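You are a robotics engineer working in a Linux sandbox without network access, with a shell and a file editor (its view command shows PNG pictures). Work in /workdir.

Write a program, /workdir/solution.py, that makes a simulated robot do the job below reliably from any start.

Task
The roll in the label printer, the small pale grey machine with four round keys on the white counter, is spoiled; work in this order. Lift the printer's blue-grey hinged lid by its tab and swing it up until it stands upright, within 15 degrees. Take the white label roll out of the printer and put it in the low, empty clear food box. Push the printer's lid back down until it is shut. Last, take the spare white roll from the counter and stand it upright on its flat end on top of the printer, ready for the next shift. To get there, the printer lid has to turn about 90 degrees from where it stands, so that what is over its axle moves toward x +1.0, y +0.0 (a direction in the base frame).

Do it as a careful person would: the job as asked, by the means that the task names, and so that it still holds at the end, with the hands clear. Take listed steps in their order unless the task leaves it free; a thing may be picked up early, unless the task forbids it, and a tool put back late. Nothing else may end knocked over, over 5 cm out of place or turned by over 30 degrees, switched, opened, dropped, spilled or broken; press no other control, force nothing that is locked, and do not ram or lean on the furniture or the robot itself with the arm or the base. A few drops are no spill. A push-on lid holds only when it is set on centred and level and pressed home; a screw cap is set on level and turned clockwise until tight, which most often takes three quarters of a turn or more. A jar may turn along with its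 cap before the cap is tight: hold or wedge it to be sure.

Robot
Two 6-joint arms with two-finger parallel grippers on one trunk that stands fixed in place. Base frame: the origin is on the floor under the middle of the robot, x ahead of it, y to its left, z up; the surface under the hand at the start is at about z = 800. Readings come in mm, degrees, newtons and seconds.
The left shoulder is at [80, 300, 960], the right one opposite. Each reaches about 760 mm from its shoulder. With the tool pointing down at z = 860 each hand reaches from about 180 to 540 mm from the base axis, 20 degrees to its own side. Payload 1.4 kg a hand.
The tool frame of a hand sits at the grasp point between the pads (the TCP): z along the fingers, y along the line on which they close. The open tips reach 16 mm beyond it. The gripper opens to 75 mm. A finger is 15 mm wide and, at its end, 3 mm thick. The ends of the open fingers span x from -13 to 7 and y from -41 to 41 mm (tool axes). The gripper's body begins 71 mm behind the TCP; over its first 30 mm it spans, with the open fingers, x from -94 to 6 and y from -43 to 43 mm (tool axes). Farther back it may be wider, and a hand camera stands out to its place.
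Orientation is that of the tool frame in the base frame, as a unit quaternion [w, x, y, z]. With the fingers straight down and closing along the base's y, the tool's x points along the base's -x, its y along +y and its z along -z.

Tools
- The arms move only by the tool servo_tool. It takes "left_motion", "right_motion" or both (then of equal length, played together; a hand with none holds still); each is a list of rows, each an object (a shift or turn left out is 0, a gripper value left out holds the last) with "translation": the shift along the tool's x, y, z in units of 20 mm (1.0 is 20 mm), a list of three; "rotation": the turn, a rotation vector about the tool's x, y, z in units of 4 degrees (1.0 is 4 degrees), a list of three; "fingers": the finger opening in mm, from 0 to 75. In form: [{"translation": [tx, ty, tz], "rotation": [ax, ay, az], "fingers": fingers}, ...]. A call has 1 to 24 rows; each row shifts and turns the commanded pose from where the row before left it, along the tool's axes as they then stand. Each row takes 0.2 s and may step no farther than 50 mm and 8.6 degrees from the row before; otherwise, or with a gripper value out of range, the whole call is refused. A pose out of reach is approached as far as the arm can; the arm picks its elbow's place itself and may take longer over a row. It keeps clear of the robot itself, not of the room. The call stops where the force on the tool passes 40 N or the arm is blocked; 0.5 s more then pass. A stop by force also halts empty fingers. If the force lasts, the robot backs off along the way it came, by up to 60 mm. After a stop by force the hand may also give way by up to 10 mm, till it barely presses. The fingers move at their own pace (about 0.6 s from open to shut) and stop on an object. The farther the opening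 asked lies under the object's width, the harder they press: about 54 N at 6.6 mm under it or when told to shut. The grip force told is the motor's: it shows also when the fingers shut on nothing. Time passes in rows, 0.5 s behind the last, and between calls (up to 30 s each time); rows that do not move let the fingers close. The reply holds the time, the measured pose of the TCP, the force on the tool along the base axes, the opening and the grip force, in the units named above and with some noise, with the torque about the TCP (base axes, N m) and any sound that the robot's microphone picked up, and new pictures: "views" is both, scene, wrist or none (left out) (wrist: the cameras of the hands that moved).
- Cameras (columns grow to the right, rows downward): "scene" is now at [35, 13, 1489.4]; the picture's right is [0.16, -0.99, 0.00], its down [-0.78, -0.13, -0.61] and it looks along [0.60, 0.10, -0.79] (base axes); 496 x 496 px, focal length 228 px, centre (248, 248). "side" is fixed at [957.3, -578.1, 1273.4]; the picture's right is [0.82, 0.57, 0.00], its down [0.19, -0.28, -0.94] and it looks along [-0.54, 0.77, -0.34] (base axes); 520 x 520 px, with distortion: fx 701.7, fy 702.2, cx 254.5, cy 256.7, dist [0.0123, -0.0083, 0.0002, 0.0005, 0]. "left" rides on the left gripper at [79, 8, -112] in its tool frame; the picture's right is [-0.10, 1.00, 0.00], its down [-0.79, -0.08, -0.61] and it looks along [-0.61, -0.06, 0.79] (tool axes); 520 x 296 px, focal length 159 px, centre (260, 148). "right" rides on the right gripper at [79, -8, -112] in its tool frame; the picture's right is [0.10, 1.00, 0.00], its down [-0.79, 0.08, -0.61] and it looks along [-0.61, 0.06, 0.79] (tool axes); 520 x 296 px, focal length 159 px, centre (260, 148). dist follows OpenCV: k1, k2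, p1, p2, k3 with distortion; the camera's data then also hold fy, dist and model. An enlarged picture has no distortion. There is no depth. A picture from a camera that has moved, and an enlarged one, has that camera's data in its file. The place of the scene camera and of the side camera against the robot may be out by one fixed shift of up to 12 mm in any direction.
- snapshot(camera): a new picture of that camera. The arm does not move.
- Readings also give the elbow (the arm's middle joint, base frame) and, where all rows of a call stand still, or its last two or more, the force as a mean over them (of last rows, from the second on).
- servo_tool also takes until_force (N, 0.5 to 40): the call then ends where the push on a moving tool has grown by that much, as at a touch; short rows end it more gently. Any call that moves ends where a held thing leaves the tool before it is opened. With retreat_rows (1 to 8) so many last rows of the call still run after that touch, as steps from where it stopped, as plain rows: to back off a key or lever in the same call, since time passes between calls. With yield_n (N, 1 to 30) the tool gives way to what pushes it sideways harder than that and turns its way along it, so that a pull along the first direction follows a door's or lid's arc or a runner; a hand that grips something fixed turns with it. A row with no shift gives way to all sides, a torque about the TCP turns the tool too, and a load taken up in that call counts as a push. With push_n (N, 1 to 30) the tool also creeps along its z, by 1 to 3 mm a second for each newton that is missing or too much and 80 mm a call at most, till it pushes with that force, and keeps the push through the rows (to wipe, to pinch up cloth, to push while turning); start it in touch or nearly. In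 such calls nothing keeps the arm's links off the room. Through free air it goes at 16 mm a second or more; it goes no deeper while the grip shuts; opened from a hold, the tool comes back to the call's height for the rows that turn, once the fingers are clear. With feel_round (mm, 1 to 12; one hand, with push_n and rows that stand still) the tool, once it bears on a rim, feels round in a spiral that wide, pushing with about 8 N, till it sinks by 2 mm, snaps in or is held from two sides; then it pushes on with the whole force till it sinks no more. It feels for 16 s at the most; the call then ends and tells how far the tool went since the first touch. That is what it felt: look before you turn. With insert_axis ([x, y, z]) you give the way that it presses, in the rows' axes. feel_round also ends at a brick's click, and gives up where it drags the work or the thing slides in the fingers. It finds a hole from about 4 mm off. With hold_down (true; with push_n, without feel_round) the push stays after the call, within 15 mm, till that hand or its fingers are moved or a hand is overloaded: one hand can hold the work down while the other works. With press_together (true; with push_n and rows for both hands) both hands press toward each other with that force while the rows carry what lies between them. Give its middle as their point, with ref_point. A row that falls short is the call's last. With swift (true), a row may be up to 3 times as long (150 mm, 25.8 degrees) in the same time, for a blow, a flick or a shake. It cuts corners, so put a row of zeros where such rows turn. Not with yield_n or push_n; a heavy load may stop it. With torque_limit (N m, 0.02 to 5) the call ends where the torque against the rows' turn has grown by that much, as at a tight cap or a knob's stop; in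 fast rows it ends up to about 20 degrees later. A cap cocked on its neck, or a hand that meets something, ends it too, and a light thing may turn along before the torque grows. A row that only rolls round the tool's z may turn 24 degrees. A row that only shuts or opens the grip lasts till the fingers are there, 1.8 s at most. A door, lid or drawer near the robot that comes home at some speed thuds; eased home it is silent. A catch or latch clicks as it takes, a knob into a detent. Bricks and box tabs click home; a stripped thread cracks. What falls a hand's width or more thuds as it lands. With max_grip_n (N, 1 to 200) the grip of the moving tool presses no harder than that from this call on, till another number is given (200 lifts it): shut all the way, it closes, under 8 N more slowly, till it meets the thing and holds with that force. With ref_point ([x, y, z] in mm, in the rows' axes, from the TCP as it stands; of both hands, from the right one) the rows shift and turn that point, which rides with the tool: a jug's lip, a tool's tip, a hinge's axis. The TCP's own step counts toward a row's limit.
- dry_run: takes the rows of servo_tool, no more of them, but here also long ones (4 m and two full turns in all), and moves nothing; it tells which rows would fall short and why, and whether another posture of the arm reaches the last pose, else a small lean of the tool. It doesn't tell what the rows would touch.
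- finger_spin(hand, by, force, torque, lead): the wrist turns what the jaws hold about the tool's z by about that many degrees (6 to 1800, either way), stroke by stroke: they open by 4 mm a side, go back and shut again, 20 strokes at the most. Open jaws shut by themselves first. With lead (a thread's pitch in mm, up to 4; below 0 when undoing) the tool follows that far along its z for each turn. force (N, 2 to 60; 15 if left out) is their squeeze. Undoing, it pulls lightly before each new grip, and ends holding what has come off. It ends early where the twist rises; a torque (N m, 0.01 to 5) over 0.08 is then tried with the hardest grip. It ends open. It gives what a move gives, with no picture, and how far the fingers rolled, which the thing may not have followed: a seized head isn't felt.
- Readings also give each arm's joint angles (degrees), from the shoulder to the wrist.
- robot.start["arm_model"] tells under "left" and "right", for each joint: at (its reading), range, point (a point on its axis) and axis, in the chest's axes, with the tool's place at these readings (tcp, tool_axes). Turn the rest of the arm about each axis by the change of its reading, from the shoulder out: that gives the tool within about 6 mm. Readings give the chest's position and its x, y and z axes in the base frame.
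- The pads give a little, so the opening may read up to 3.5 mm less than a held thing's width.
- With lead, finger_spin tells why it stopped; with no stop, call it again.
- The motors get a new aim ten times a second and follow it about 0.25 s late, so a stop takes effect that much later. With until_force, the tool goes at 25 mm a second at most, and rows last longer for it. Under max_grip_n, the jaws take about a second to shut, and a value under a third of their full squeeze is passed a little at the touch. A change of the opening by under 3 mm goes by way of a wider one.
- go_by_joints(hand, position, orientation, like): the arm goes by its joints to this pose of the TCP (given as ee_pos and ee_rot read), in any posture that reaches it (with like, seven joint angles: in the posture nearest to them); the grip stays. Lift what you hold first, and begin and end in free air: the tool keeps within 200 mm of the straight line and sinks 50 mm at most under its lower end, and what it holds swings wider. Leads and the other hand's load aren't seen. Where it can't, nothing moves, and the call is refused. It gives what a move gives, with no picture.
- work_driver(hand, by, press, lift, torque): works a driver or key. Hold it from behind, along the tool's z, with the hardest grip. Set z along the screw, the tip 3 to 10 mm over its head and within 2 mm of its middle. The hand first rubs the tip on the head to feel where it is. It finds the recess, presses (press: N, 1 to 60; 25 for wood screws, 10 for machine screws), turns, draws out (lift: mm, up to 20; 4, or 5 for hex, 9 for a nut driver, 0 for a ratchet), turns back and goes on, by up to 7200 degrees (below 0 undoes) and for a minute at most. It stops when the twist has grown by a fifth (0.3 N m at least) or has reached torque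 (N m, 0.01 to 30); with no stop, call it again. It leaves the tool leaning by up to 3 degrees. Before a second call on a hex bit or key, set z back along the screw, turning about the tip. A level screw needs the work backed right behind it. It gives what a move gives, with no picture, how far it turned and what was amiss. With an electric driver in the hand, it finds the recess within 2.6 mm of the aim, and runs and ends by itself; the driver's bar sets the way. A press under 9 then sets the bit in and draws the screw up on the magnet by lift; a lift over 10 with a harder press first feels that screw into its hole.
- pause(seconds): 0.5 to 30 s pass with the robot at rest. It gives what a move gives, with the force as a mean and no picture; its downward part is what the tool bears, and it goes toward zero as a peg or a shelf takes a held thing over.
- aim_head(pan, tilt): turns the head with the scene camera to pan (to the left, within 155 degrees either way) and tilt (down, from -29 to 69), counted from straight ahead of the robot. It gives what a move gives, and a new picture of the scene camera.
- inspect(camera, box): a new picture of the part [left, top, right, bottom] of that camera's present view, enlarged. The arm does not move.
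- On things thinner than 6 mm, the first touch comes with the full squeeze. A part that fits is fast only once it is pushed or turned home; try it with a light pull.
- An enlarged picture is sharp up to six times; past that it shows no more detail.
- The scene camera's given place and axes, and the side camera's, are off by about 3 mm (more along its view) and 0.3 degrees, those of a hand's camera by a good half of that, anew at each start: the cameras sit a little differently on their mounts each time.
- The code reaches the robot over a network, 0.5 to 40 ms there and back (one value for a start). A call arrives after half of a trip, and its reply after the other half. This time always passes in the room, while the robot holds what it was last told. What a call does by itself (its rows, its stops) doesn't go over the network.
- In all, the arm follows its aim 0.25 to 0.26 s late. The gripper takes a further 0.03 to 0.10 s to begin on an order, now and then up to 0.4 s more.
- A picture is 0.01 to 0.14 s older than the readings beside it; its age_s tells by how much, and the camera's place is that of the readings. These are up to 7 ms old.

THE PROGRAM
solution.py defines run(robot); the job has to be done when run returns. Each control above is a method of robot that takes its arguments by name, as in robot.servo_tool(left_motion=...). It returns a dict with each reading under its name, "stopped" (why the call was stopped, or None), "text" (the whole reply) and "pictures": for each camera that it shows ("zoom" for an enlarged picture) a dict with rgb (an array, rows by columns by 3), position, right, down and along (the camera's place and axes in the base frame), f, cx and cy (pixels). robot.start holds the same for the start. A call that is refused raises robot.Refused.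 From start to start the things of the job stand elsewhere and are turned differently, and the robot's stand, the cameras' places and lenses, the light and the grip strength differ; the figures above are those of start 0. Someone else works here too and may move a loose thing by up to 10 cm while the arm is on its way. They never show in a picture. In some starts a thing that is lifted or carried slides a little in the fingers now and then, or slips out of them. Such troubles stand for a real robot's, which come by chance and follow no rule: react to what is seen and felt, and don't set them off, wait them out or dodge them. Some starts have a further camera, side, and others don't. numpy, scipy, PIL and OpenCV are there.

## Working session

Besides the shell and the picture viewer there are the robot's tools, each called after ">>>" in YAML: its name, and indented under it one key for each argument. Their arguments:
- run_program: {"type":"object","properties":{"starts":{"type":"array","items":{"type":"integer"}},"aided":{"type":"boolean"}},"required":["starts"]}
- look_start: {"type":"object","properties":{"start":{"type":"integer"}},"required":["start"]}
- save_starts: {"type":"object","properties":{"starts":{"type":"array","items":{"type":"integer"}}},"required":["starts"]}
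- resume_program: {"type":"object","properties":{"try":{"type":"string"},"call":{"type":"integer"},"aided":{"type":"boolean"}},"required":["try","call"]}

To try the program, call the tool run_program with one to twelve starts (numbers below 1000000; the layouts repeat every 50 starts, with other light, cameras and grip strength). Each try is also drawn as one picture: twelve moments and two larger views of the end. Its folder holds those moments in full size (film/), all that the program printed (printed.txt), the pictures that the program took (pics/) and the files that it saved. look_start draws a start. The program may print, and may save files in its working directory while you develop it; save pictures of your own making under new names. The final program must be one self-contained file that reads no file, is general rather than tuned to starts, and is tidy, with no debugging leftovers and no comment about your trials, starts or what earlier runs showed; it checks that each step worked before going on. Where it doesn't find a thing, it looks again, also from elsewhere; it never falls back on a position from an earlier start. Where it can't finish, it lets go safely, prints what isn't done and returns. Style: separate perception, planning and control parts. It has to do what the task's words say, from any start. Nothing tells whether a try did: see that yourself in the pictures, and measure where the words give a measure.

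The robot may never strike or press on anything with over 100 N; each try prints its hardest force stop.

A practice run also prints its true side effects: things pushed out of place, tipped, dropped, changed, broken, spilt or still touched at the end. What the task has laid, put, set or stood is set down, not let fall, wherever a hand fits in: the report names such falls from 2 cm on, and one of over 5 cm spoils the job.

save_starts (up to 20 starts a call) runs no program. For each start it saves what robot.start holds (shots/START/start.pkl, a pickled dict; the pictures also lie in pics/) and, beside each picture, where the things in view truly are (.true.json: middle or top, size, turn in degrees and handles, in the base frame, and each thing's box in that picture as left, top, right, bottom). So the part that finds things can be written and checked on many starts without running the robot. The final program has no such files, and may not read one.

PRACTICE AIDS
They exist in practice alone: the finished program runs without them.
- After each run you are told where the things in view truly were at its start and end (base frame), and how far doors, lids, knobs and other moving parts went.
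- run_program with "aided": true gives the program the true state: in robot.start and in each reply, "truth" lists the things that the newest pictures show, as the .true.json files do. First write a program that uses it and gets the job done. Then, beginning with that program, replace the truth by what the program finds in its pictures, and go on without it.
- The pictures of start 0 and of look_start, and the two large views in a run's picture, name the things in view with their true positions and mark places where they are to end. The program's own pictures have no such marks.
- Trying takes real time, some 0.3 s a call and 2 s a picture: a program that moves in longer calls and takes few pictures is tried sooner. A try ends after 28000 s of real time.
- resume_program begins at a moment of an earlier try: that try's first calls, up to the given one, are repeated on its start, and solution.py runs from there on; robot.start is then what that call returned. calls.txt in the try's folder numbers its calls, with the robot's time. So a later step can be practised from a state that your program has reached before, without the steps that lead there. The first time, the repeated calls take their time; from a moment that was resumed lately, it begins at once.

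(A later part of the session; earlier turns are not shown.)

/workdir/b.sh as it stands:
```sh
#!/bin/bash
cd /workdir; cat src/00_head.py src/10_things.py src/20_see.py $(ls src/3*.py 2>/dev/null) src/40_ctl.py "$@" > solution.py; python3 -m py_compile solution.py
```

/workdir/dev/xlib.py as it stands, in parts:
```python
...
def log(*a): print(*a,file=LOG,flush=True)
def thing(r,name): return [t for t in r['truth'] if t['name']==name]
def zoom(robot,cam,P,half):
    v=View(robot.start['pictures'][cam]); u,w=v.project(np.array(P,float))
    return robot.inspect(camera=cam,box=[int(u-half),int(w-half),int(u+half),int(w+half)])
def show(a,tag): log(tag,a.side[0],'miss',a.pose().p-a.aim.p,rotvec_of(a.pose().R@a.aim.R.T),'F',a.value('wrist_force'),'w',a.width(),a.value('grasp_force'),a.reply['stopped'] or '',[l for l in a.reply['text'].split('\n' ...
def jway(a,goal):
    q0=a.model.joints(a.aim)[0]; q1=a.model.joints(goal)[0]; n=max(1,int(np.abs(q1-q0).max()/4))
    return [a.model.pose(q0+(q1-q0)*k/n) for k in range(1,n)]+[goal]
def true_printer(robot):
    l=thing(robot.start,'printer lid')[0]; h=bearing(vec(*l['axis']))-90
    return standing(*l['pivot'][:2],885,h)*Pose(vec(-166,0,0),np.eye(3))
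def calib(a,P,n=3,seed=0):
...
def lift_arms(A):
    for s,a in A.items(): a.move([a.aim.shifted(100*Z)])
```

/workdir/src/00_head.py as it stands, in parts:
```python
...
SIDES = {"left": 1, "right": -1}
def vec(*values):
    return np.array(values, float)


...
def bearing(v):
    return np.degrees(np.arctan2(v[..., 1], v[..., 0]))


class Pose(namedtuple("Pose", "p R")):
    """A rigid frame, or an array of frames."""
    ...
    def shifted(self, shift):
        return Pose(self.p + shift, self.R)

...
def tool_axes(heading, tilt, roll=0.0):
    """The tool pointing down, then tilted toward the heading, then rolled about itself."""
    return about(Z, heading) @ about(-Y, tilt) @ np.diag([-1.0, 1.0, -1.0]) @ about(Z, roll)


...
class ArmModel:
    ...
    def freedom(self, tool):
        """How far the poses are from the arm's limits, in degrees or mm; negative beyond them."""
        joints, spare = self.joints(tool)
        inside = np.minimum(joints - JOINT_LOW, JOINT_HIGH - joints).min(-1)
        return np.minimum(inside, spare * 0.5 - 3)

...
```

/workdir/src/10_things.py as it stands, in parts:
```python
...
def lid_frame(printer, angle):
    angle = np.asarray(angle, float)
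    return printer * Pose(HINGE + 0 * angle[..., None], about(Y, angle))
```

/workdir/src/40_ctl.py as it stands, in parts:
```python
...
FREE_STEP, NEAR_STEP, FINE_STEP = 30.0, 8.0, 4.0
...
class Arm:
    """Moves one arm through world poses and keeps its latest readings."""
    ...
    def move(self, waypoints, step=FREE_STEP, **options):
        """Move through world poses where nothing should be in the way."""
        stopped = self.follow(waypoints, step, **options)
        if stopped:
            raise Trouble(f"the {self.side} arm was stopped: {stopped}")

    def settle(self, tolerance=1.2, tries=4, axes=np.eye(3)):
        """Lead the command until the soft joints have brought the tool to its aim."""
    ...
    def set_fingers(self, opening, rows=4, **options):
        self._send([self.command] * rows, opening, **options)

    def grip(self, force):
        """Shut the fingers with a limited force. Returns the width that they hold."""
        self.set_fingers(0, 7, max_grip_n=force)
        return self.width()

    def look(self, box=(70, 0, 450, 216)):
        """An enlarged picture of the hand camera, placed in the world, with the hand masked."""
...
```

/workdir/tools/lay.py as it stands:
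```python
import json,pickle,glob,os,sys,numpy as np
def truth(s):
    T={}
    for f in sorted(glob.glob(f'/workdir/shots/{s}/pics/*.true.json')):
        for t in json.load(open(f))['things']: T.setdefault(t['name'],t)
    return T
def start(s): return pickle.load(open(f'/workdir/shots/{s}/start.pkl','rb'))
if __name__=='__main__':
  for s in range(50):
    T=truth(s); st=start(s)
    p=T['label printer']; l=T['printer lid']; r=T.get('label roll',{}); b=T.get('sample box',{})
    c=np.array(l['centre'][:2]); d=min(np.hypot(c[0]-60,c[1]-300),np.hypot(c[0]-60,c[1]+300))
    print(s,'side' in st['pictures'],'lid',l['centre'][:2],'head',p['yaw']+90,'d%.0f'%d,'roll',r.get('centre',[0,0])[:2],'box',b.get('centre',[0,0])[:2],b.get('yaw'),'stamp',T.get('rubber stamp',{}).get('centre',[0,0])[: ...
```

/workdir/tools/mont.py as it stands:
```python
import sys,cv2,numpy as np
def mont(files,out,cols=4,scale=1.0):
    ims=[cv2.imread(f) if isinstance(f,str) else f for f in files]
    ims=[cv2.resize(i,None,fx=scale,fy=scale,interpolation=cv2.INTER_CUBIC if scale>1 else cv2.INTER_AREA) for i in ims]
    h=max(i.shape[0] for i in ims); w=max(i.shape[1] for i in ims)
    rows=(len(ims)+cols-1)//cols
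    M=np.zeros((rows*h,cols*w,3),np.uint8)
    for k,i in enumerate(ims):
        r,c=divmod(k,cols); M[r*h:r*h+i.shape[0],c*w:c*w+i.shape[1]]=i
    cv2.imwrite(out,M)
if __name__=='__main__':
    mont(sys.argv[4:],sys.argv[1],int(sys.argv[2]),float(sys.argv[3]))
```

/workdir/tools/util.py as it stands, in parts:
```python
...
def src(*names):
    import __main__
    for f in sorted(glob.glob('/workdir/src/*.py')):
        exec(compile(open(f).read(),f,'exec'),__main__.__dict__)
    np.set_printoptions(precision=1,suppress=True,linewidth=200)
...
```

```bash
cd /workdir; cat src/40_ctl.py dev/xlib.py dev/e5.py tools/util.py
```

```text
# ======================================================================================
# Control
# ======================================================================================

ROW_SHIFT, ROW_TURN, ROWS_PER_CALL = 20.0, 4.0, 24
FREE_STEP, NEAR_STEP, FINE_STEP = 30.0, 8.0, 4.0
OPEN = 75.0


def spread_out(start, waypoints, step):
    """Poses along straight lines through the waypoints, no farther apart than a step."""
    poses = []
    for end in waypoints:
        distance, angle = start.gap(end)
        count = max(1, math.ceil(max(distance / step, angle / min(7.0, 1.0 + step / 4))))
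        poses += [start.toward(end, k / count) for k in range(1, count + 1)]
        start = end
    return poses


class Arm:
    """Moves one arm through world poses and keeps its latest readings."""

    def __init__(self, robot, side):
        self.robot, self.side, self.model = robot, side, ArmModel(side)
        self.reply = robot.start
        self.command = self.reading()       # the servo's own aim, in the readings' frame
        self.aim = self.pose()              # where the tool should be, in the world
        self.trim = np.zeros(3)             # lead of the command that makes up for friction

    def value(self, name):
        return self.reply[f"{self.side}_{name}"]

    def reading(self):
        w, x, y, z = self.value("ee_rot")
        return Pose(vec(*self.value("ee_pos")), Rotation.from_quat([x, y, z, w]).as_matrix())

    def pose(self):
        return self.model.to_world(self.reading())

    def joints(self):
        return inverse(self.side, self.reading())[0]

    def width(self):
        return self.value("grip_width")

    def _send(self, commands, fingers=None, **options):
        """Run commanded poses, one a row. Returns why the arm stopped, if it did."""
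        for first in range(0, len(commands), ROWS_PER_CALL):
            rows = []
            for command in commands[first:first + ROWS_PER_CALL]:
                step = self.command.inverse() * command
                rows.append({"translation": (step.p / ROW_SHIFT).tolist(),
                             "rotation": (rotvec_of(step.R) / ROW_TURN).tolist()})
                if fingers is not None:
                    rows[-1]["fingers"] = float(fingers)
                self.command = command
            self.reply = self.robot.servo_tool(**{f"{self.side}_motion": rows}, **options)
            if self.reply["stopped"]:
                self.command, self.aim, self.trim = self.reading(), self.pose(), np.zeros(3)
                return self.reply["stopped"]
        return None

    def follow(self, waypoints, step=FREE_STEP, **options):
        """Move through world poses. Returns why the arm stopped early, if it did."""
        targets = [self.model.to_reading(pose).shifted(self.trim) for pose in waypoints]
        self.aim = waypoints[-1]
        return self._send(spread_out(self.command, targets, step), **options)

    def move(self, waypoints, step=FREE_STEP, **options):
        """Move through world poses where nothing should be in the way."""
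        stopped = self.follow(waypoints, step, **options)
        if stopped:
            raise Trouble(f"the {self.side} arm was stopped: {stopped}")

    def settle(self, tolerance=1.2, tries=4, axes=np.eye(3)):
        """Lead the command until the soft joints have brought the tool to its aim."""
        for _ in range(tries):
            miss = (self.aim.p - self.pose().p) @ axes.T @ axes
            if np.linalg.norm(miss) < tolerance:
                break
            self.trim = np.clip(self.trim + miss, -10, 10)
            self.move([self.aim, self.aim], FINE_STEP)

    def set_fingers(self, opening, rows=4, **options):
        self._send([self.command] * rows, opening, **options)

    def grip(self, force):
        """Shut the fingers with a limited force. Returns the width that they hold."""
        self.set_fingers(0, 7, max_grip_n=force)
        return self.width()

    def look(self, box=(70, 0, 450, 216)):
        """An enlarged picture of the hand camera, placed in the world, with the hand masked."""
        self._send([self.command] * 2)
        tool = self.pose()
        picture = self.robot.inspect(camera=self.side, box=list(box))["pictures"]["zoom"]
        view = View(picture, tool * self.reading().inverse())
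        for solid in hand_solids(self.width()):
            view.hide(tool.carry(solid))
        return view


import pickle
np.set_printoptions(precision=1,suppress=True,linewidth=200)
LOG=open('log.txt','w')
def log(*a): print(*a,file=LOG,flush=True)
def thing(r,name): return [t for t in r['truth'] if t['name']==name]
def zoom(robot,cam,P,half):
    v=View(robot.start['pictures'][cam]); u,w=v.project(np.array(P,float))
    return robot.inspect(camera=cam,box=[int(u-half),int(w-half),int(u+half),int(w+half)])
def show(a,tag): log(tag,a.side[0],'miss',a.pose().p-a.aim.p,rotvec_of(a.pose().R@a.aim.R.T),'F',a.value('wrist_force'),'w',a.width(),a.value('grasp_force'),a.reply['stopped'] or '',[l for l in a.reply['text'].split('\n') if 'sound' in l.lower() or 'heard' in l.lower()])
def jway(a,goal):
    q0=a.model.joints(a.aim)[0]; q1=a.model.joints(goal)[0]; n=max(1,int(np.abs(q1-q0).max()/4))
    return [a.model.pose(q0+(q1-q0)*k/n) for k in range(1,n)]+[goal]
def true_printer(robot):
    l=thing(robot.start,'printer lid')[0]; h=bearing(vec(*l['axis']))-90
    return standing(*l['pivot'][:2],885,h)*Pose(vec(-166,0,0),np.eye(3))
def calib(a,P,n=3,seed=0):
    rng=np.random.default_rng(seed); sg=SIDES[a.side]; k=0
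    while k<n:
        T=Pose(P.p+[rng.uniform(-100,100),rng.uniform(-50,150)*sg,rng.uniform(70,130)],tool_axes(rng.uniform(-70,10)*sg,rng.uniform(15,45),rng.uniform(-50,50)))
        cam=T.at(HAND_CAMERA); d=T.R.T@(P.p-cam)
        if a.model.freedom(T)<6 or cam[2]<990 or d[2]<0 or not(-0.45<d[0]/d[2]<-0.2) or abs(d[1]/d[2])>0.3 or np.linalg.norm(d)>240: continue
        a.move(jway(a,T)); v=a.look(); f=fit_panel(v,P,(14,14,10,3,3,3) if k==0 else (5,5,4,1,1,1)); seen=a.pose().inverse()*f.pose
        log('cal',f.support,(P*seen.inverse()).p-a.pose().p)
        a.model.learn(a.reading(),seen,P,f.covariance); a.aim=a.model.to_world(a.command); k+=1
def lift_arms(A):
    for s,a in A.items(): a.move([a.aim.shifted(100*Z)])
def run(robot):
    A={s:Arm(robot,s) for s in SIDES}; lift_arms(A); P=true_printer(robot); a=A['right']; calib(a,P,4)
    head=bearing(P.R[:,0])
    def now(tag,half=85):
        r=zoom(robot,'side',P.at(vec(120,0,40)),half); show(a,tag); log('   lid',[t['now'] for t in thing(r,'printer lid')],[t['centre'] for t in thing(r,'label printer')])
    def at(th,tilt):
        R=tool_axes(head,tilt); return Pose(lid_frame(P,th).at(vec(-105,0,17))-R@vec(1,0,8),R)
    a.move(jway(a,at(0,36).shifted(40*Z))); a.settle(); a.move([at(0,36)],NEAR_STEP); a.settle(); now('at',40)
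    a.grip(12); now('grip',40)
    a.move([at(t,36) for t in range(4,61,4)],NEAR_STEP); now('60')
    for t in (75,90,96):
        a.move([at(k,36) for k in np.linspace(t-6,t,3)],NEAR_STEP); now(str(t))
    a.set_fingers(75); now('open')
    a.move([a.aim.shifted(-a.aim.R[:,2]*50)],NEAR_STEP); robot.pause(seconds=3); now('off')
    R=tool_axes(head,25); a.move(jway(a,Pose(P.at(vec(30,0,120)),R))); a.look(); a.look((160,0,360,113))
    R=tool_axes(head,15); a.move(jway(a,Pose(P.at(vec(70,0,70)),R))); a.look(); a.look((160,0,360,113))
    a.move(jway(a,Pose(vec(380,-300,1040),tool_axes(0,25))))
    zoom(robot,'scene',P.at(vec(100,0,0)),45); r=zoom(robot,'scene',P.at(vec(110,0,-30)),28); log([t for t in r['truth'] if 'roll' in t['name'] or 'lid' in t['name']])
    now('in',100)
    def hook(th,tilt=50):
        R=tool_axes(head,tilt); return Pose(lid_frame(P,th).at(vec(-110,-55,2.5))-R@vec(6.5,0,2),R)
    a.set_fingers(0); a.move(jway(a,hook(110).shifted(30*Z))); a.move([hook(110)],NEAR_STEP); now('hook')
    for t in range(100,35,-6):
        a.move([hook(t)],FINE_STEP); now('h%d'%t)
    a.move([a.aim.shifted(40*Z)])
import sys,json,glob,os,pickle
sys.path.insert(0,'/workdir/tools')
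import numpy as np, cv2
from mont import mont
from lay import truth,start
def load(f):
    f=f.replace('.png','').replace('.json','')
    c={k:(np.array(v) if isinstance(v,list) else v) for k,v in json.load(open(f+'.json')).items()}
    c['rgb']=cv2.imread(f+'.png')[...,::-1].copy(); return c
def grid(im,a,b,k,step=10):
    for x in range(int(np.ceil(a[0]/step))*step,int(a[-1]),step):
        u=int((x-a[0])*k); cv2.line(im,(u,0),(u,14),(0,0,255),1); 
        if x%(2*step)==0: cv2.putText(im,str(x),(u-10,26),0,.4,(0,0,255))
    for y in range(int(np.ceil(b[0]/step))*step,int(b[-1]),step):
        v=int((y-b[0])*k); cv2.line(im,(0,v),(14,v),(0,0,255),1)
        if y%(2*step)==0: cv2.putText(im,str(y),(16,v+4),0,.4,(0,0,255))
def src(*names):
    import __main__
    for f in sorted(glob.glob('/workdir/src/*.py')):
        exec(compile(open(f).read(),f,'exec'),__main__.__dict__)
    np.set_printoptions(precision=1,suppress=True,linewidth=200)
def canvas(v,k=2,gamma=.7): return cv2.resize((255*(v.rgb[...,::-1]/255)**gamma).astype(np.uint8),None,fx=k,fy=k,interpolation=cv2.INTER_CUBIC)
def poly(im,v,pts,col=(0,0,255),k=2,closed=True):
    cv2.polylines(im,[np.round(((v.project(np.array(pts,float))+.5)*k-.5)*16).astype(np.int32)],closed,col,1,cv2.LINE_AA,4)
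def wire(im,v,F,lo,hi,col=(0,0,255),k=2):
    c=lambda z:[F.at(np.array(p,float)) for p in ((lo[0],lo[1],z),(hi[0],lo[1],z),(hi[0],hi[1],z),(lo[0],hi[1],z))]
    poly(im,v,c(lo[2]),col,k); poly(im,v,c(hi[2]),col,k)
    for a,b in zip(c(lo[2]),c(hi[2])): poly(im,v,[a,b],col,k)
def ring(im,v,c,ax,r,col=(0,255,0),k=2):
    ax=np.array(ax,float); a=np.cross(ax,[.3,.5,.8]); a/=np.linalg.norm(a); b=np.cross(ax,a); t=np.linspace(0,6.283,48)[:,None]
    poly(im,v,c+r*(np.cos(t)*a+np.sin(t)*b),col,k)
def true_P(s):
    import __main__ as m
    l=truth(s)['printer lid']; h=truth(s)['label printer']['yaw']+90
    return m.standing(*l['pivot'][:2],885,h)*m.Pose(np.array([-166.,0,0]),np.eye(3))
```

```bash
cd /workdir; cat tools/lay.py; python3 tools/lay.py | head -60; ls runs; ls runs/008_start34 runs/008_start34/pics; cat runs/008_start34/log.txt
```

```text
import json,pickle,glob,os,sys,numpy as np
def truth(s):
    T={}
    for f in sorted(glob.glob(f'/workdir/shots/{s}/pics/*.true.json')):
        for t in json.load(open(f))['things']: T.setdefault(t['name'],t)
    return T
def start(s): return pickle.load(open(f'/workdir/shots/{s}/start.pkl','rb'))
if __name__=='__main__':
  for s in range(50):
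    T=truth(s); st=start(s)
    p=T['label printer']; l=T['printer lid']; r=T.get('label roll',{}); b=T.get('sample box',{})
    c=np.array(l['centre'][:2]); d=min(np.hypot(c[0]-60,c[1]-300),np.hypot(c[0]-60,c[1]+300))
    print(s,'side' in st['pictures'],'lid',l['centre'][:2],'head',p['yaw']+90,'d%.0f'%d,'roll',r.get('centre',[0,0])[:2],'box',b.get('centre',[0,0])[:2],b.get('yaw'),'stamp',T.get('rubber stamp',{}).get('centre',[0,0])[:2],p['size'],p['foot_top_z'][0])
0 True lid [592.0, 70.0] head 0.0 d580 roll [570.0, -72.0] box [601.0, 271.0] 99.0 stamp [650.0, -140.0] [170.0, 245.0, 85.0] 800.0
1 True lid [590.0, -64.0] head -76.0 d580 roll [502.0, -339.0] box [489.0, 300.0] -176.0 stamp [700.0, -190.0] [170.0, 245.0, 85.0] 800.0
2 True lid [549.0, -13.0] head 23.0 d567 roll [378.0, -240.0] box [417.0, 168.0] -3.0 stamp [600.0, -240.0] [170.0, 245.0, 85.0] 800.0
3 True lid [546.0, -5.0] head 1.0 d569 roll [519.0, -187.0] box [561.0, 231.0] 74.0 stamp [600.0, -190.0] [170.0, 245.0, 85.0] 800.0
4 True lid [542.0, 20.0] head 0.0 d557 roll [534.0, -211.0] box [459.0, 386.0] 40.0 stamp [600.0, -190.0] [170.0, 245.0, 85.0] 800.0
5 True lid [564.0, 13.0] head 18.0 d580 roll [470.0, -345.0] box [477.0, 318.0] -56.0 stamp [650.0, -240.0] [170.0, 245.0, 85.0] 800.0
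6 True lid [637.0, -36.0] head -30.0 d635 roll [449.0, -230.0] box [461.0, 287.0] -97.0 stamp [700.0, -190.0] [170.0, 245.0, 85.0] 800.0
7 True lid [471.0, 31.0] head 73.0 d491 roll [511.0, -230.0] box [455.0, 243.0] -41.0 stamp [600.0, -240.0] [170.0, 245.0, 85.0] 800.0
8 True lid [525.0, 19.0] head 7.0 d543 roll [456.0, -252.0] box [475.0, 398.0] 26.0 stamp [600.0, -190.0] [170.0, 245.0, 85.0] 800.0
9 True lid [491.0, 62.0] head 3.0 d492 roll [472.0, -134.0] box [473.0, 274.0] -49.0 stamp [550.0, -140.0] [170.0, 245.0, 85.0] 800.0
10 True lid [598.0, -115.0] head 9.0 d569 roll [602.0, -279.0] box [490.0, 251.0] -21.0 stamp [700.0, -290.0] [170.0, 245.0, 85.0] 800.0
11 True lid [592.0, 20.0] head 0.0 d601 roll [508.0, -148.0] box [511.0, 334.0] -122.0 stamp [650.0, -190.0] [170.0, 245.0, 85.0] 800.0
12 True lid [473.0, -40.0] head -9.0 d488 roll [417.0, -243.0] box [515.0, 240.0] -77.0 stamp [550.0, -190.0] [170.0, 245.0, 85.0] 800.0
13 True lid [690.0, 7.0] head -22.0 d695 roll [546.0, -273.0] box [552.0, 287.0] 169.0 stamp [750.0, -140.0] [170.0, 245.0, 85.0] 800.0
14 True lid [596.0, 3.0] head 1.0 d613 roll [491.0, -274.0] box [587.0, 273.0] -99.0 stamp [650.0, -140.0] [170.0, 245.0, 85.0] 800.0
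15 True lid [630.0, -3.0] head -2.0 d643 roll [536.0, -348.0] box [539.0, 290.0] 21.0 stamp [700.0, -190.0] [170.0, 245.0, 85.0] 800.0
16 True lid [488.0, -49.0] head -14.0 d496 roll [440.0, -270.0] box [501.0, 275.0] 141.0 stamp [600.0, -140.0] [170.0, 245.0, 85.0] 800.0
17 True lid [645.0, -54.0] head -4.0 d635 roll [461.0, -340.0] box [560.0, 289.0] 164.0 stamp [700.0, -290.0] [170.0, 245.0, 85.0] 800.0
18 True lid [554.0, 17.0] head -6.0 d569 roll [563.0, -131.0] box [550.0, 309.0] -122.0 stamp [650.0, -140.0] [170.0, 245.0, 85.0] 800.0
19 True lid [562.0, -77.0] head -51.0 d549 roll [499.0, -253.0] box [496.0, 258.0] -91.0 stamp [700.0, -290.0] [170.0, 245.0, 85.0] 800.0
20 True lid [493.0, -34.0] head -11.0 d508 roll [419.0, -300.0] box [461.0, 364.0] -59.0 stamp [600.0, -190.0] [170.0, 245.0, 85.0] 800.0
21 True lid [557.0, 30.0] head 5.0 d566 roll [466.0, -128.0] box [407.0, 271.0] 158.0 stamp [600.0, -190.0] [170.0, 245.0, 85.0] 800.0
22 True lid [592.0, 143.0] head 28.0 d555 roll [417.0, -189.0] box [537.0, 383.0] -6.0 stamp [650.0, -190.0] [170.0, 245.0, 85.0] 800.0
23 True lid [569.0, -38.0] head -29.0 d572 roll [487.0, -187.0] box [535.0, 307.0] -158.0 stamp [650.0, -190.0] [170.0, 245.0, 85.0] 800.0
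24 True lid [497.0, 101.0] head 56.0 d480 roll [468.0, -286.0] box [456.0, 305.0] 172.0 stamp [600.0, -190.0] [170.0, 245.0, 85.0] 800.0
25 True lid [582.0, 17.0] head -3.0 d594 roll [511.0, -247.0] box [472.0, 355.0] 81.0 stamp [650.0, -140.0] [170.0, 245.0, 85.0] 800.0
26 True lid [571.0, 31.0] head -18.0 d577 roll [477.0, -181.0] box [584.0, 318.0] 121.0 stamp [650.0, -140.0] [170.0, 245.0, 85.0] 800.0
27 True lid [604.0, 93.0] head 23.0 d582 roll [576.0, -205.0] box [487.0, 309.0] 129.0 stamp [700.0, -190.0] [170.0, 245.0, 85.0] 800.0
28 True lid [591.0, 153.0] head 23.0 d551 roll [421.0, -319.0] box [531.0, 363.0] -172.0 stamp [650.0, -190.0] [170.0, 245.0, 85.0] 800.0
29 True lid [518.0, 73.0] head -50.0 d511 roll [368.0, -143.0] box [415.0, 377.0] -142.0 stamp [600.0, -190.0] [170.0, 245.0, 85.0] 800.0
30 True lid [573.0, 11.0] head 21.0 d589 roll [565.0, -208.0] box [472.0, 304.0] -166.0 stamp [650.0, -190.0] [170.0, 245.0, 85.0] 800.0
31 True lid [582.0, -37.0] head -36.0 d585 roll [444.0, -309.0] box [630.0, 249.0] 32.0 stamp [700.0, -190.0] [170.0, 245.0, 85.0] 800.0
32 True lid [574.0, 122.0] head 73.0 d544 roll [570.0, -158.0] box [484.0, 358.0] 154.0 stamp [650.0, -140.0] [170.0, 245.0, 85.0] 800.0
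33 True lid [648.0, -64.0] head -17.0 d634 roll [504.0, -234.0] box [586.0, 228.0] -75.0 stamp [750.0, -240.0] [170.0, 245.0, 85.0] 800.0
34 True lid [485.0, 13.0] head 38.0 d513 roll [478.0, -339.0] box [455.0, 242.0] 117.0 stamp [600.0, -240.0] [170.0, 245.0, 85.0] 800.0
35 True lid [488.0, -29.0] head -13.0 d507 roll [357.0, -204.0] box [518.0, 270.0] 108.0 stamp [550.0, -190.0] [170.0, 245.0, 85.0] 800.0
36 True lid [487.0, -98.0] head 73.0 d472 roll [503.0, -351.0] box [577.0, 326.0] -114.0 stamp [650.0, -240.0] [170.0, 245.0, 85.0] 800.0
37 True lid [559.0, 55.0] head 3.0 d556 roll [375.0, -87.0] box [486.0, 342.0] 171.0 stamp [600.0, -140.0] [170.0, 245.0, 85.0] 800.0
38 True lid [535.0, 12.0] head -17.0 d555 roll [412.0, -341.0] box [483.0, 263.0] 49.0 stamp [600.0, -190.0] [170.0, 245.0, 85.0] 800.0
39 True lid [550.0, 51.0] head 14.0 d550 roll [469.0, -242.0] box [504.0, 360.0] -15.0 stamp [600.0, -190.0] [170.0, 245.0, 85.0] 800.0
40 True lid [542.0, -30.0] head 0.0 d552 roll [519.0, -178.0] box [405.0, 177.0] -122.0 stamp [600.0, -240.0] [170.0, 245.0, 85.0] 800.0
41 True lid [560.0, -48.0] head -8.0 d560 roll [592.0, -225.0] box [439.0, 249.0] -144.0 stamp [650.0, -240.0] [170.0, 245.0, 85.0] 800.0
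42 True lid [543.0, -30.0] head -28.0 d553 roll [422.0, -305.0] box [506.0, 322.0] 127.0 stamp [650.0, -190.0] [170.0, 245.0, 85.0] 800.0
43 True lid [578.0, -6.0] head 15.0 d596 roll [466.0, -289.0] box [529.0, 313.0] 44.0 stamp [650.0, -240.0] [170.0, 245.0, 85.0] 800.0
44 True lid [514.0, -103.0] head -53.0 d495 roll [440.0, -323.0] box [586.0, 236.0] 11.0 stamp [650.0, -240.0] [170.0, 245.0, 85.0] 800.0
45 True lid [602.0, 37.0] head -14.0 d602 roll [483.0, -282.0] box [538.0, 286.0] -6.0 stamp [700.0, -190.0] [170.0, 245.0, 85.0] 800.0
46 True lid [477.0, 52.0] head 3.0 d485 roll [354.0, -245.0] box [484.0, 313.0] 152.0 stamp [600.0, -190.0] [170.0, 245.0, 85.0] 800.0
47 True lid [665.0, 11.0] head -3.0 d670 roll [467.0, -331.0] box [589.0, 233.0] -144.0 stamp [700.0, -190.0] [170.0, 245.0, 85.0] 800.0
48 True lid [494.0, 100.0] head 13.0 d478 roll [433.0, -151.0] box [411.0, 280.0] -4.0 stamp [600.0, -140.0] [170.0, 245.0, 85.0] 800.0
49 True lid [492.0, -6.0] head -75.0 d523 roll [423.0, -134.0] box [578.0, 365.0] 105.0 stamp [600.0, -140.0] [170.0, 245.0, 85.0] 800.0
004_start4
005_start0
006_start9
007_start3
007_start9
008_start34
runs/008_start34:
calls.txt
film
film.png
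log.txt
pics
printed.txt
solution.py

runs/008_start34/pics:
000_left.json
000_left.png
000_right.json
000_right.png
000_scene.json
000_scene.png
000_side.json
000_side.png
006_zoom.json
006_zoom.png
009_zoom.json
009_zoom.png
013_zoom.json
013_zoom.png
018_zoom.json
018_zoom.png
028_zoom.json
028_zoom.png
030_zoom.json
030_zoom.png
033_zoom.json
033_zoom.png
035_zoom.json
035_zoom.png
037_zoom.json
037_zoom.png
039_zoom.json
039_zoom.png
042_zoom.json
042_zoom.png
046_zoom.json
046_zoom.png
049_zoom.json
049_zoom.png
052_zoom.json
052_zoom.png
055_zoom.json
055_zoom.png
057_zoom.json
057_zoom.png
060_zoom.json
060_zoom.png
061_zoom.json
061_zoom.png
062_zoom.json
062_zoom.png
068_zoom.json
068_zoom.png
070_zoom.json
070_zoom.png
072_zoom.json
072_zoom.png
074_zoom.json
074_zoom.png
076_zoom.json
076_zoom.png
079_zoom.json
079_zoom.png
081_zoom.json
081_zoom.png
083_zoom.json
083_zoom.png
085_zoom.json
085_zoom.png
087_zoom.json
087_zoom.png
090_zoom.json
090_zoom.png
092_zoom.json
092_zoom.png
cal 0.916058394160584 [ 3.4 -7.  -3.1]
cal 0.9965986394557823 [-0.2  0.8  0. ]
cal 0.9925925925925926 [-1.2  0.5 -0.3]
cal 0.9825174825174825 [-1.9  2.5 -0.9]
at r miss [ 0.8  0.2 -0.6] [ 0.2 -0.2  0.2] F [-0.7, 0.0, 1.7] w 75.0 0.0  []
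   lid [-0.0] [[434.0, -27.0, 842.0]]
grip r miss [ 2.3 -1.1 -3.6] [ 0.1 -0.6 -0.2] F [-2.4, -1.2, -0.4] w 50.0 10.6  []
   lid [0.1] [[434.0, -27.0, 842.0]]
60 r miss [-4.2 -5.9 -7. ] [-1.   1.2 -0.1] F [-7.4, -5.9, -3.3] w 50.0 10.4  []
   lid [55.9] [[434.0, -27.0, 842.0]]
75 r miss [-1.9 -4.9 -4.5] [-0.3  0.5 -0.1] F [-1.2, -0.3, -1.6] w 50.0 10.4  []
   lid [72.5] [[434.0, -27.0, 842.0]]
90 r miss [-12.5 -13.5  -2.9] [ 0.8 -0.9 -0.1] F [-8.3, -5.7, -1.3] w 50.0 10.9  []
   lid [79.3] [[434.0, -27.0, 842.0]]
96 r miss [-17.3 -16.9  -0.7] [ 1.3 -1.6 -0.2] F [-2.2, -1.6, 3.7] w 50.0 10.5  []
   lid [81.7] [[434.0, -27.0, 842.0]]
open r miss [-17.7 -17.4  -4.3] [ 1.  -1.3 -0.2] F [4.0, 2.4, 0.8] w 75.0 0.0  ['heard: click']
   lid [-0.0] [[434.0, -27.0, 842.0]]
off r miss [-12.8 -13.6 -29.8] [-0.3  0.5 -0.2] F [5.8, 4.6, 1.5] w 75.0 0.1  []
   lid [-0.0] [[434.0, -27.0, 842.0]]
[{'name': 'printer lid', 'centre': [485.0, 13.0, 889.0], 'handles': [[450.0, -15.0, 901.0]], 'moves': 'turns', 'axis': [-0.61, 0.79, 0.0], 'pivot': [532.0, 49.0, 888.0], 'now': -0.0, 'shut_open': [0.0, 105.0]}, {'name': 'label roll', 'centre': [478.0, -339.0, 829.0], 'size': [54.0, 54.0, 58.0], 'yaw': -174.0, 'tilt': 0, 'foot_top_z': [800.0, 858.0]}, {'name': 'empty roll core', 'centre': [675.0, -195.0, 808.0], 'size': [16.0, 16.0, 58.0], 'yaw': -150.0, 'tilt': 90, 'foot_top_z': [800.0, 816.0]}]
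in r miss [ 2.2 -2.4 -8.4] [-0.2  0.6  0.5] F [5.0, 0.2, 3.4] w 75.0 0.1  []
   lid [-0.0] [[434.0, -27.0, 842.0]]
hook r miss [  2.6  -5.4 -15.7] [-0.6  1.1 -0.7] F [13.7, 7.9, 3.1] w 0.0 13.1  []
   lid [-0.0] [[434.0, -27.0, 842.0]]
h100 r miss [  2.1  -3.1 -15.9] [-0.5  0.9 -0.6] F [9.3, 5.8, 2.9] w 0.0 13.3  []
   lid [-0.0] [[434.0, -27.0, 842.0]]
h94 r miss [  0.4  -2.4 -15.7] [-0.5  0.9 -0.6] F [7.1, 4.1, 1.8] w 0.0 13.5  []
   lid [-0.0] [[434.0, -27.0, 842.0]]
h88 r miss [  0.8  -1.7 -13.8] [-0.5  0.9 -0.5] F [7.0, 4.2, 1.5] w 0.0 13.2  []
   lid [-0.0] [[434.0, -27.0, 842.0]]
h82 r miss [ -0.2  -1.6 -13.4] [-0.5  0.9 -0.3] F [6.3, 4.4, 1.9] w 0.0 12.9  []
   lid [-0.0] [[434.0, -27.0, 842.0]]
h76 r miss [  0.5  -1.4 -12.9] [-0.4  0.9 -0.4] F [5.3, 3.3, 1.6] w 0.0 13.4  []
   lid [-0.0] [[434.0, -27.0, 842.0]]
h70 r miss [  0.9  -0.6 -14.4] [-0.4  0.9 -0.4] F [6.8, 4.2, 1.2] w 0.0 13.3  []
   lid [-0.0] [[434.0, -27.0, 842.0]]
h64 r miss [  0.6  -1.1 -14.1] [-0.4  0.9 -0.4] F [8.5, 6.4, 2.5] w 0.0 13.4  []
   lid [-0.0] [[434.0, -27.0, 842.0]]
h58 r miss [  1.2  -0.  -13.5] [-0.4  0.9 -0.4] F [4.9, 3.0, 0.8] w 0.0 13.0  []
   lid [-0.0] [[434.0, -27.0, 842.0]]
h52 r miss [  1.5  -1.3 -13.6] [-0.3  0.8 -0.4] F [7.3, 5.6, 1.4] w 0.0 12.9  []
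   lid [-0.0] [[434.0, -27.0, 842.0]]
h46 r miss [  0.3  -2.2 -13.7] [-0.3  0.8 -0.4] F [5.0, 2.6, 1.0] w 0.0 13.5  []
   lid [-0.0] [[434.0, -27.0, 842.0]]
h40 r miss [  1.   -2.1 -12.3] [-0.3  0.8 -0.4] F [5.3, 3.4, 1.2] w 0.0 13.0  []
   lid [-0.0] [[434.0, -27.0, 842.0]]
```

View /workdir/start0/pics/000_scene.png

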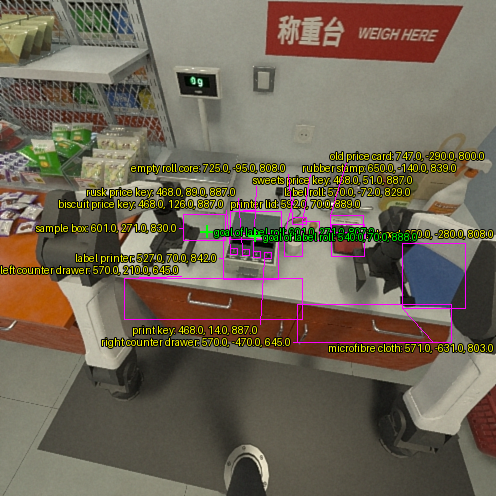

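View /workdir/start0/pics/000_side.png

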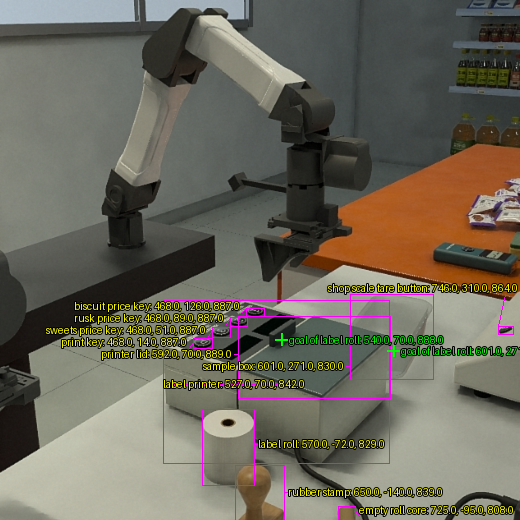

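```bash
cd /workdir; cat > /tmp/m.py <<'E'
exec(open('/workdir/tools/util.py').read()); src()
fs=['028','033','035','037','039','042']
ims=[cv2.imread(f'runs/008_start34/pics/{f}_zoom.png') for f in fs]
mont(ims,'view/a.png',3,1.0)
E
python3 /tmp/m.py; cat tools/mont.py
```

```text
import sys,cv2,numpy as np
def mont(files,out,cols=4,scale=1.0):
    ims=[cv2.imread(f) if isinstance(f,str) else f for f in files]
    ims=[cv2.resize(i,None,fx=scale,fy=scale,interpolation=cv2.INTER_CUBIC if scale>1 else cv2.INTER_AREA) for i in ims]
    h=max(i.shape[0] for i in ims); w=max(i.shape[1] for i in ims)
    rows=(len(ims)+cols-1)//cols
    M=np.zeros((rows*h,cols*w,3),np.uint8)
    for k,i in enumerate(ims):
        r,c=divmod(k,cols); M[r*h:r*h+i.shape[0],c*w:c*w+i.shape[1]]=i
    cv2.imwrite(out,M)
if __name__=='__main__':
    mont(sys.argv[4:],sys.argv[1],int(sys.argv[2]),float(sys.argv[3]))
```

View /workdir/view/a.png

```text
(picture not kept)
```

```bash
cd /workdir; cat > dev/e6.py <<'E'
def run(robot):
    A={s:Arm(robot,s) for s in SIDES}; lift_arms(A); P=true_printer(robot); a=A['left']; calib(a,P,4)
    head=bearing(P.R[:,0])
    def now(tag,half=85):
        r=zoom(robot,'side',P.at(vec(120,0,40)),half); show(a,tag); log('   lid',[t['now'] for t in thing(r,'printer lid')],[t['centre'] for t in thing(r,'label printer')]); return r
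    def at(th,tilt):
        R=tool_axes(head,tilt); return Pose(lid_frame(P,th).at(vec(-105,0,15))-R@vec(2,0,8),R)
    a.move(jway(a,at(0,36).shifted(40*Z))); a.settle(); a.move([at(0,36)],NEAR_STEP); a.settle(); now('at',40)
    a.grip(12); now('grip',40)
    log([a.model.freedom(at(t,40)) for t in (80,90,100)])
    a.move([at(t,36+t/22) for t in range(4,81,4)],NEAR_STEP); now('80')
    a.move([at(k,40) for k in (84,88,91)],NEAR_STEP); a.settle(); now('91')
    a.set_fingers(75); now('open'); robot.pause(seconds=3); now('open+3')
    a.move([a.aim.shifted(-a.aim.R[:,2]*50)],NEAR_STEP); robot.pause(seconds=3); now('off')
    for k,(x,y,z,h,t) in enumerate([(30,0,120,0,25),(70,0,70,0,15),(70,30,50,-35,25),(80,-20,60,20,10)]):
        R=tool_axes(head+h,t); a.move(jway(a,Pose(P.at(vec(x,y,z)),R))); v=a.look(); pickle.dump((v,P),open(f'v{k}.pkl','wb'))
    a.move(jway(a,Pose(vec(380,300,1040),tool_axes(0,25))))
    zoom(robot,'scene',P.at(vec(100,0,0)),45); r=zoom(robot,'scene',P.at(vec(110,0,-30)),28); log([t for t in r['truth'] if 'roll' in t['name'] or 'lid' in t['name']])
    now('in',100); log(P)
E
./b.sh dev/xlib.py dev/e6.py
```

```text
(no output)
```

>>> run_program:
  starts: [48]
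  aided: true

```text
start 48: the program crashed; ended at 64 s after 43 calls; force stops 0; side effects: none; picture: runs/009_start48/film.png
truly, at the start (base frame, mm): printer lid middle [494.0, 100.0, 889.0], turned to -0.0 degrees (shut 0.0, open 105.0); sample box middle [411.0, 280.0, 830.0], turned -4.0 degrees; label roll middle [433.0, -151.0, 829.0], turned -159.0 degrees; label printer middle [431.0, 85.0, 842.0], turned -77.0 degrees; biscuit price key middle [360.0, 127.0, 887.0], slid to -0.0 (shut 0.0, open 2.0); ink pad middle [600.0, -280.0, 808.0], turned -90.0 degrees; rusk price key middle [369.0, 90.0, 887.0], slid to -0.0 (shut 0.0, open 2.0); sweets price key middle [377.0, 54.0, 887.0], slid to -0.0 (shut 0.0, open 2.0); rubber stamp middle [600.0, -140.0, 839.0], turned -90.0 degrees; print key middle [386.0, 17.0, 887.0], slid to -0.0 (shut 0.0, open 2.0); left counter drawer middle [520.0, 210.0, 645.0], slid to 0.0 (shut 0.0, open 380.0); shop scale tare button middle [696.0, 310.0, 864.0], slid to -0.0 (shut 0.0, open 2.0); old price card middle [697.0, -290.0, 800.0], turned -90.0 degrees; right counter drawer middle [520.0, -470.0, 645.0], slid to 0.0 (shut 0.0, open 380.0); empty roll core middle [675.0, -95.0, 808.0], turned -150.0 degrees; microfibre cloth middle [521.0, -631.0, 803.0], its own corners [[355.0, -461.0, 803.0], [353.0, -785.0, 804.0], [676.0, -793.0, 803.0], [678.0, -470.0, 805.0]], 100% lying open
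truly, at the end (base frame, mm): printer lid middle [552.0, 113.0, 947.0], turned to 89.8 degrees (shut 0.0, open 105.0); label roll middle [497.0, 100.0, 839.0], turned 13.0 degrees; sample box middle [411.0, 280.0, 830.0], turned -4.0 degrees; label roll middle [433.0, -151.0, 829.0], turned -159.0 degrees; label printer middle [431.0, 85.0, 842.0], turned -77.0 degrees; sweets price key middle [377.0, 54.0, 887.0], slid to -0.0 (shut 0.0, open 2.0); rusk price key middle [369.0, 90.0, 887.0], slid to -0.0 (shut 0.0, open 2.0); print key middle [385.0, 17.0, 887.0], slid to -0.0 (shut 0.0, open 2.0); biscuit price key middle [360.0, 127.0, 887.0], slid to -0.0 (shut 0.0, open 2.0); ink pad middle [600.0, -280.0, 808.0], turned -90.0 degrees; rubber stamp middle [600.0, -140.0, 839.0], turned -90.0 degrees; label printer cord middle [669.0, -19.0, 812.0]; old price card middle [697.0, -290.0, 800.0], turned -90.0 degrees; empty roll core middle [675.0, -95.0, 808.0], turned -150.0 degrees; shop scale tare button middle [696.0, 310.0, 864.0], slid to -0.0 (shut 0.0, open 2.0); left counter drawer middle [520.0, 210.0, 645.0], slid to 0.0 (shut 0.0, open 380.0)
truly, parts that move: printer lid turns from 0 (shut) to 105 (open) degrees: -0 at the start, -0 to 90.5 on the way, 89.8 at the end; biscuit price key slides from 0 (shut) to 2 (open) mm: -0 at the start, -0 to -0 on the way, -0 at the end; rusk price key slides from 0 (shut) to 2 (open) mm: -0 at the start, -0 to -0 on the way, -0 at the end; sweets price key slides from 0 (shut) to 2 (open) mm: -0 at the start, -0 to -0 on the way, -0 at the end; print key slides from 0 (shut) to 2 (open) mm: -0 at the start, -0 to -0 on the way, -0 at the end; left counter drawer slides from 0 (shut) to 380 (open) mm: 0 at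 the start, 0 to 0 on the way, 0 at the end; shop scale tare button slides from 0 (shut) to 2 (open) mm: -0 at the start, -0 to -0 on the way, -0 at the end; right counter drawer slides from 0 (shut) to 380 (open) mm: 0 at the start, 0 to 0 on the way, 0 at the end
Traceback (most recent call last):
  File "solution.py", line 605, in run
    R=tool_axes(head+h,t); a.move(jway(a,Pose(P.at(vec(x,y,z)),R))); v=a.look(); pickle.dump((v,P),open(f'v{k}.pkl','wb'))
                                                                                 ~~~~~~~~~~~^^^^^^^^^^^^^^^^^^^^^^^^^^^^^^
_pickle.PicklingError: Can't pickle <class '<run_path>.View'>: import of module '<run_path>' failed
```

```bash
cd /workdir; cat runs/009_start48/log.txt; ls runs/009_start48/pics | grep png | tail -12
```

```text
cal 0.9217687074829932 [-8.4  1.1  5.9]
cal 0.9922178988326849 [ 0.9 -5.2  1.3]
cal 0.9929078014184397 [-0.5  1.3  0.3]
cal 1.0 [-1.1 -1.9  1.5]
at l miss [ 0.3  0.  -2.3] [-0.2  0.3 -0. ] F [0.9, -0.8, 0.4] w 75.0 0.0  []
   lid [-0.0] [[431.0, 85.0, 842.0]]
grip l miss [ 0.4  0.6 -2.3] [-0.3  0.3  0.1] F [2.0, -1.0, 0.5] w 49.9 9.8  []
   lid [0.0] [[431.0, 85.0, 842.0]]
[np.float64(11.914098283993752), np.float64(6.387561632382017), np.float64(1.592862970789895)]
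80 l miss [-8.6 -0.7 -2. ] [-0.5  1.7  0.2] F [-5.3, 1.8, -1.8] w 49.9 9.2  []
   lid [76.3] [[431.0, 85.0, 842.0]]
91 l miss [-1.7  0.1 -0.3] [-0.5  2.7  0.1] F [-5.0, 0.5, -0.5] w 49.9 9.6  []
   lid [90.5] [[431.0, 85.0, 842.0]]
open l miss [6.3 0.4 3.1] [-0.2  0.8 -0.2] F [-1.0, 0.3, -0.1] w 74.9 0.1  []
   lid [89.8] [[431.0, 85.0, 842.0]]
open+3 l miss [6.3 0.4 3.1] [-0.2  0.8 -0.2] F [-1.0, 0.3, -0.1] w 74.9 0.1  []
   lid [89.8] [[431.0, 85.0, 842.0]]
off l miss [11.6  1.8 -9.1] [ 0.3  1.4 -0.2] F [0.5, 0.7, -2.8] w 74.9 0.1  []
   lid [89.8] [[431.0, 85.0, 842.0]]
006_zoom.png
011_zoom.png
015_zoom.png
019_zoom.png
028_zoom.png
031_zoom.png
033_zoom.png
040_zoom.png
043_zoom.png
045_zoom.png
049_zoom.png
053_zoom.png
```

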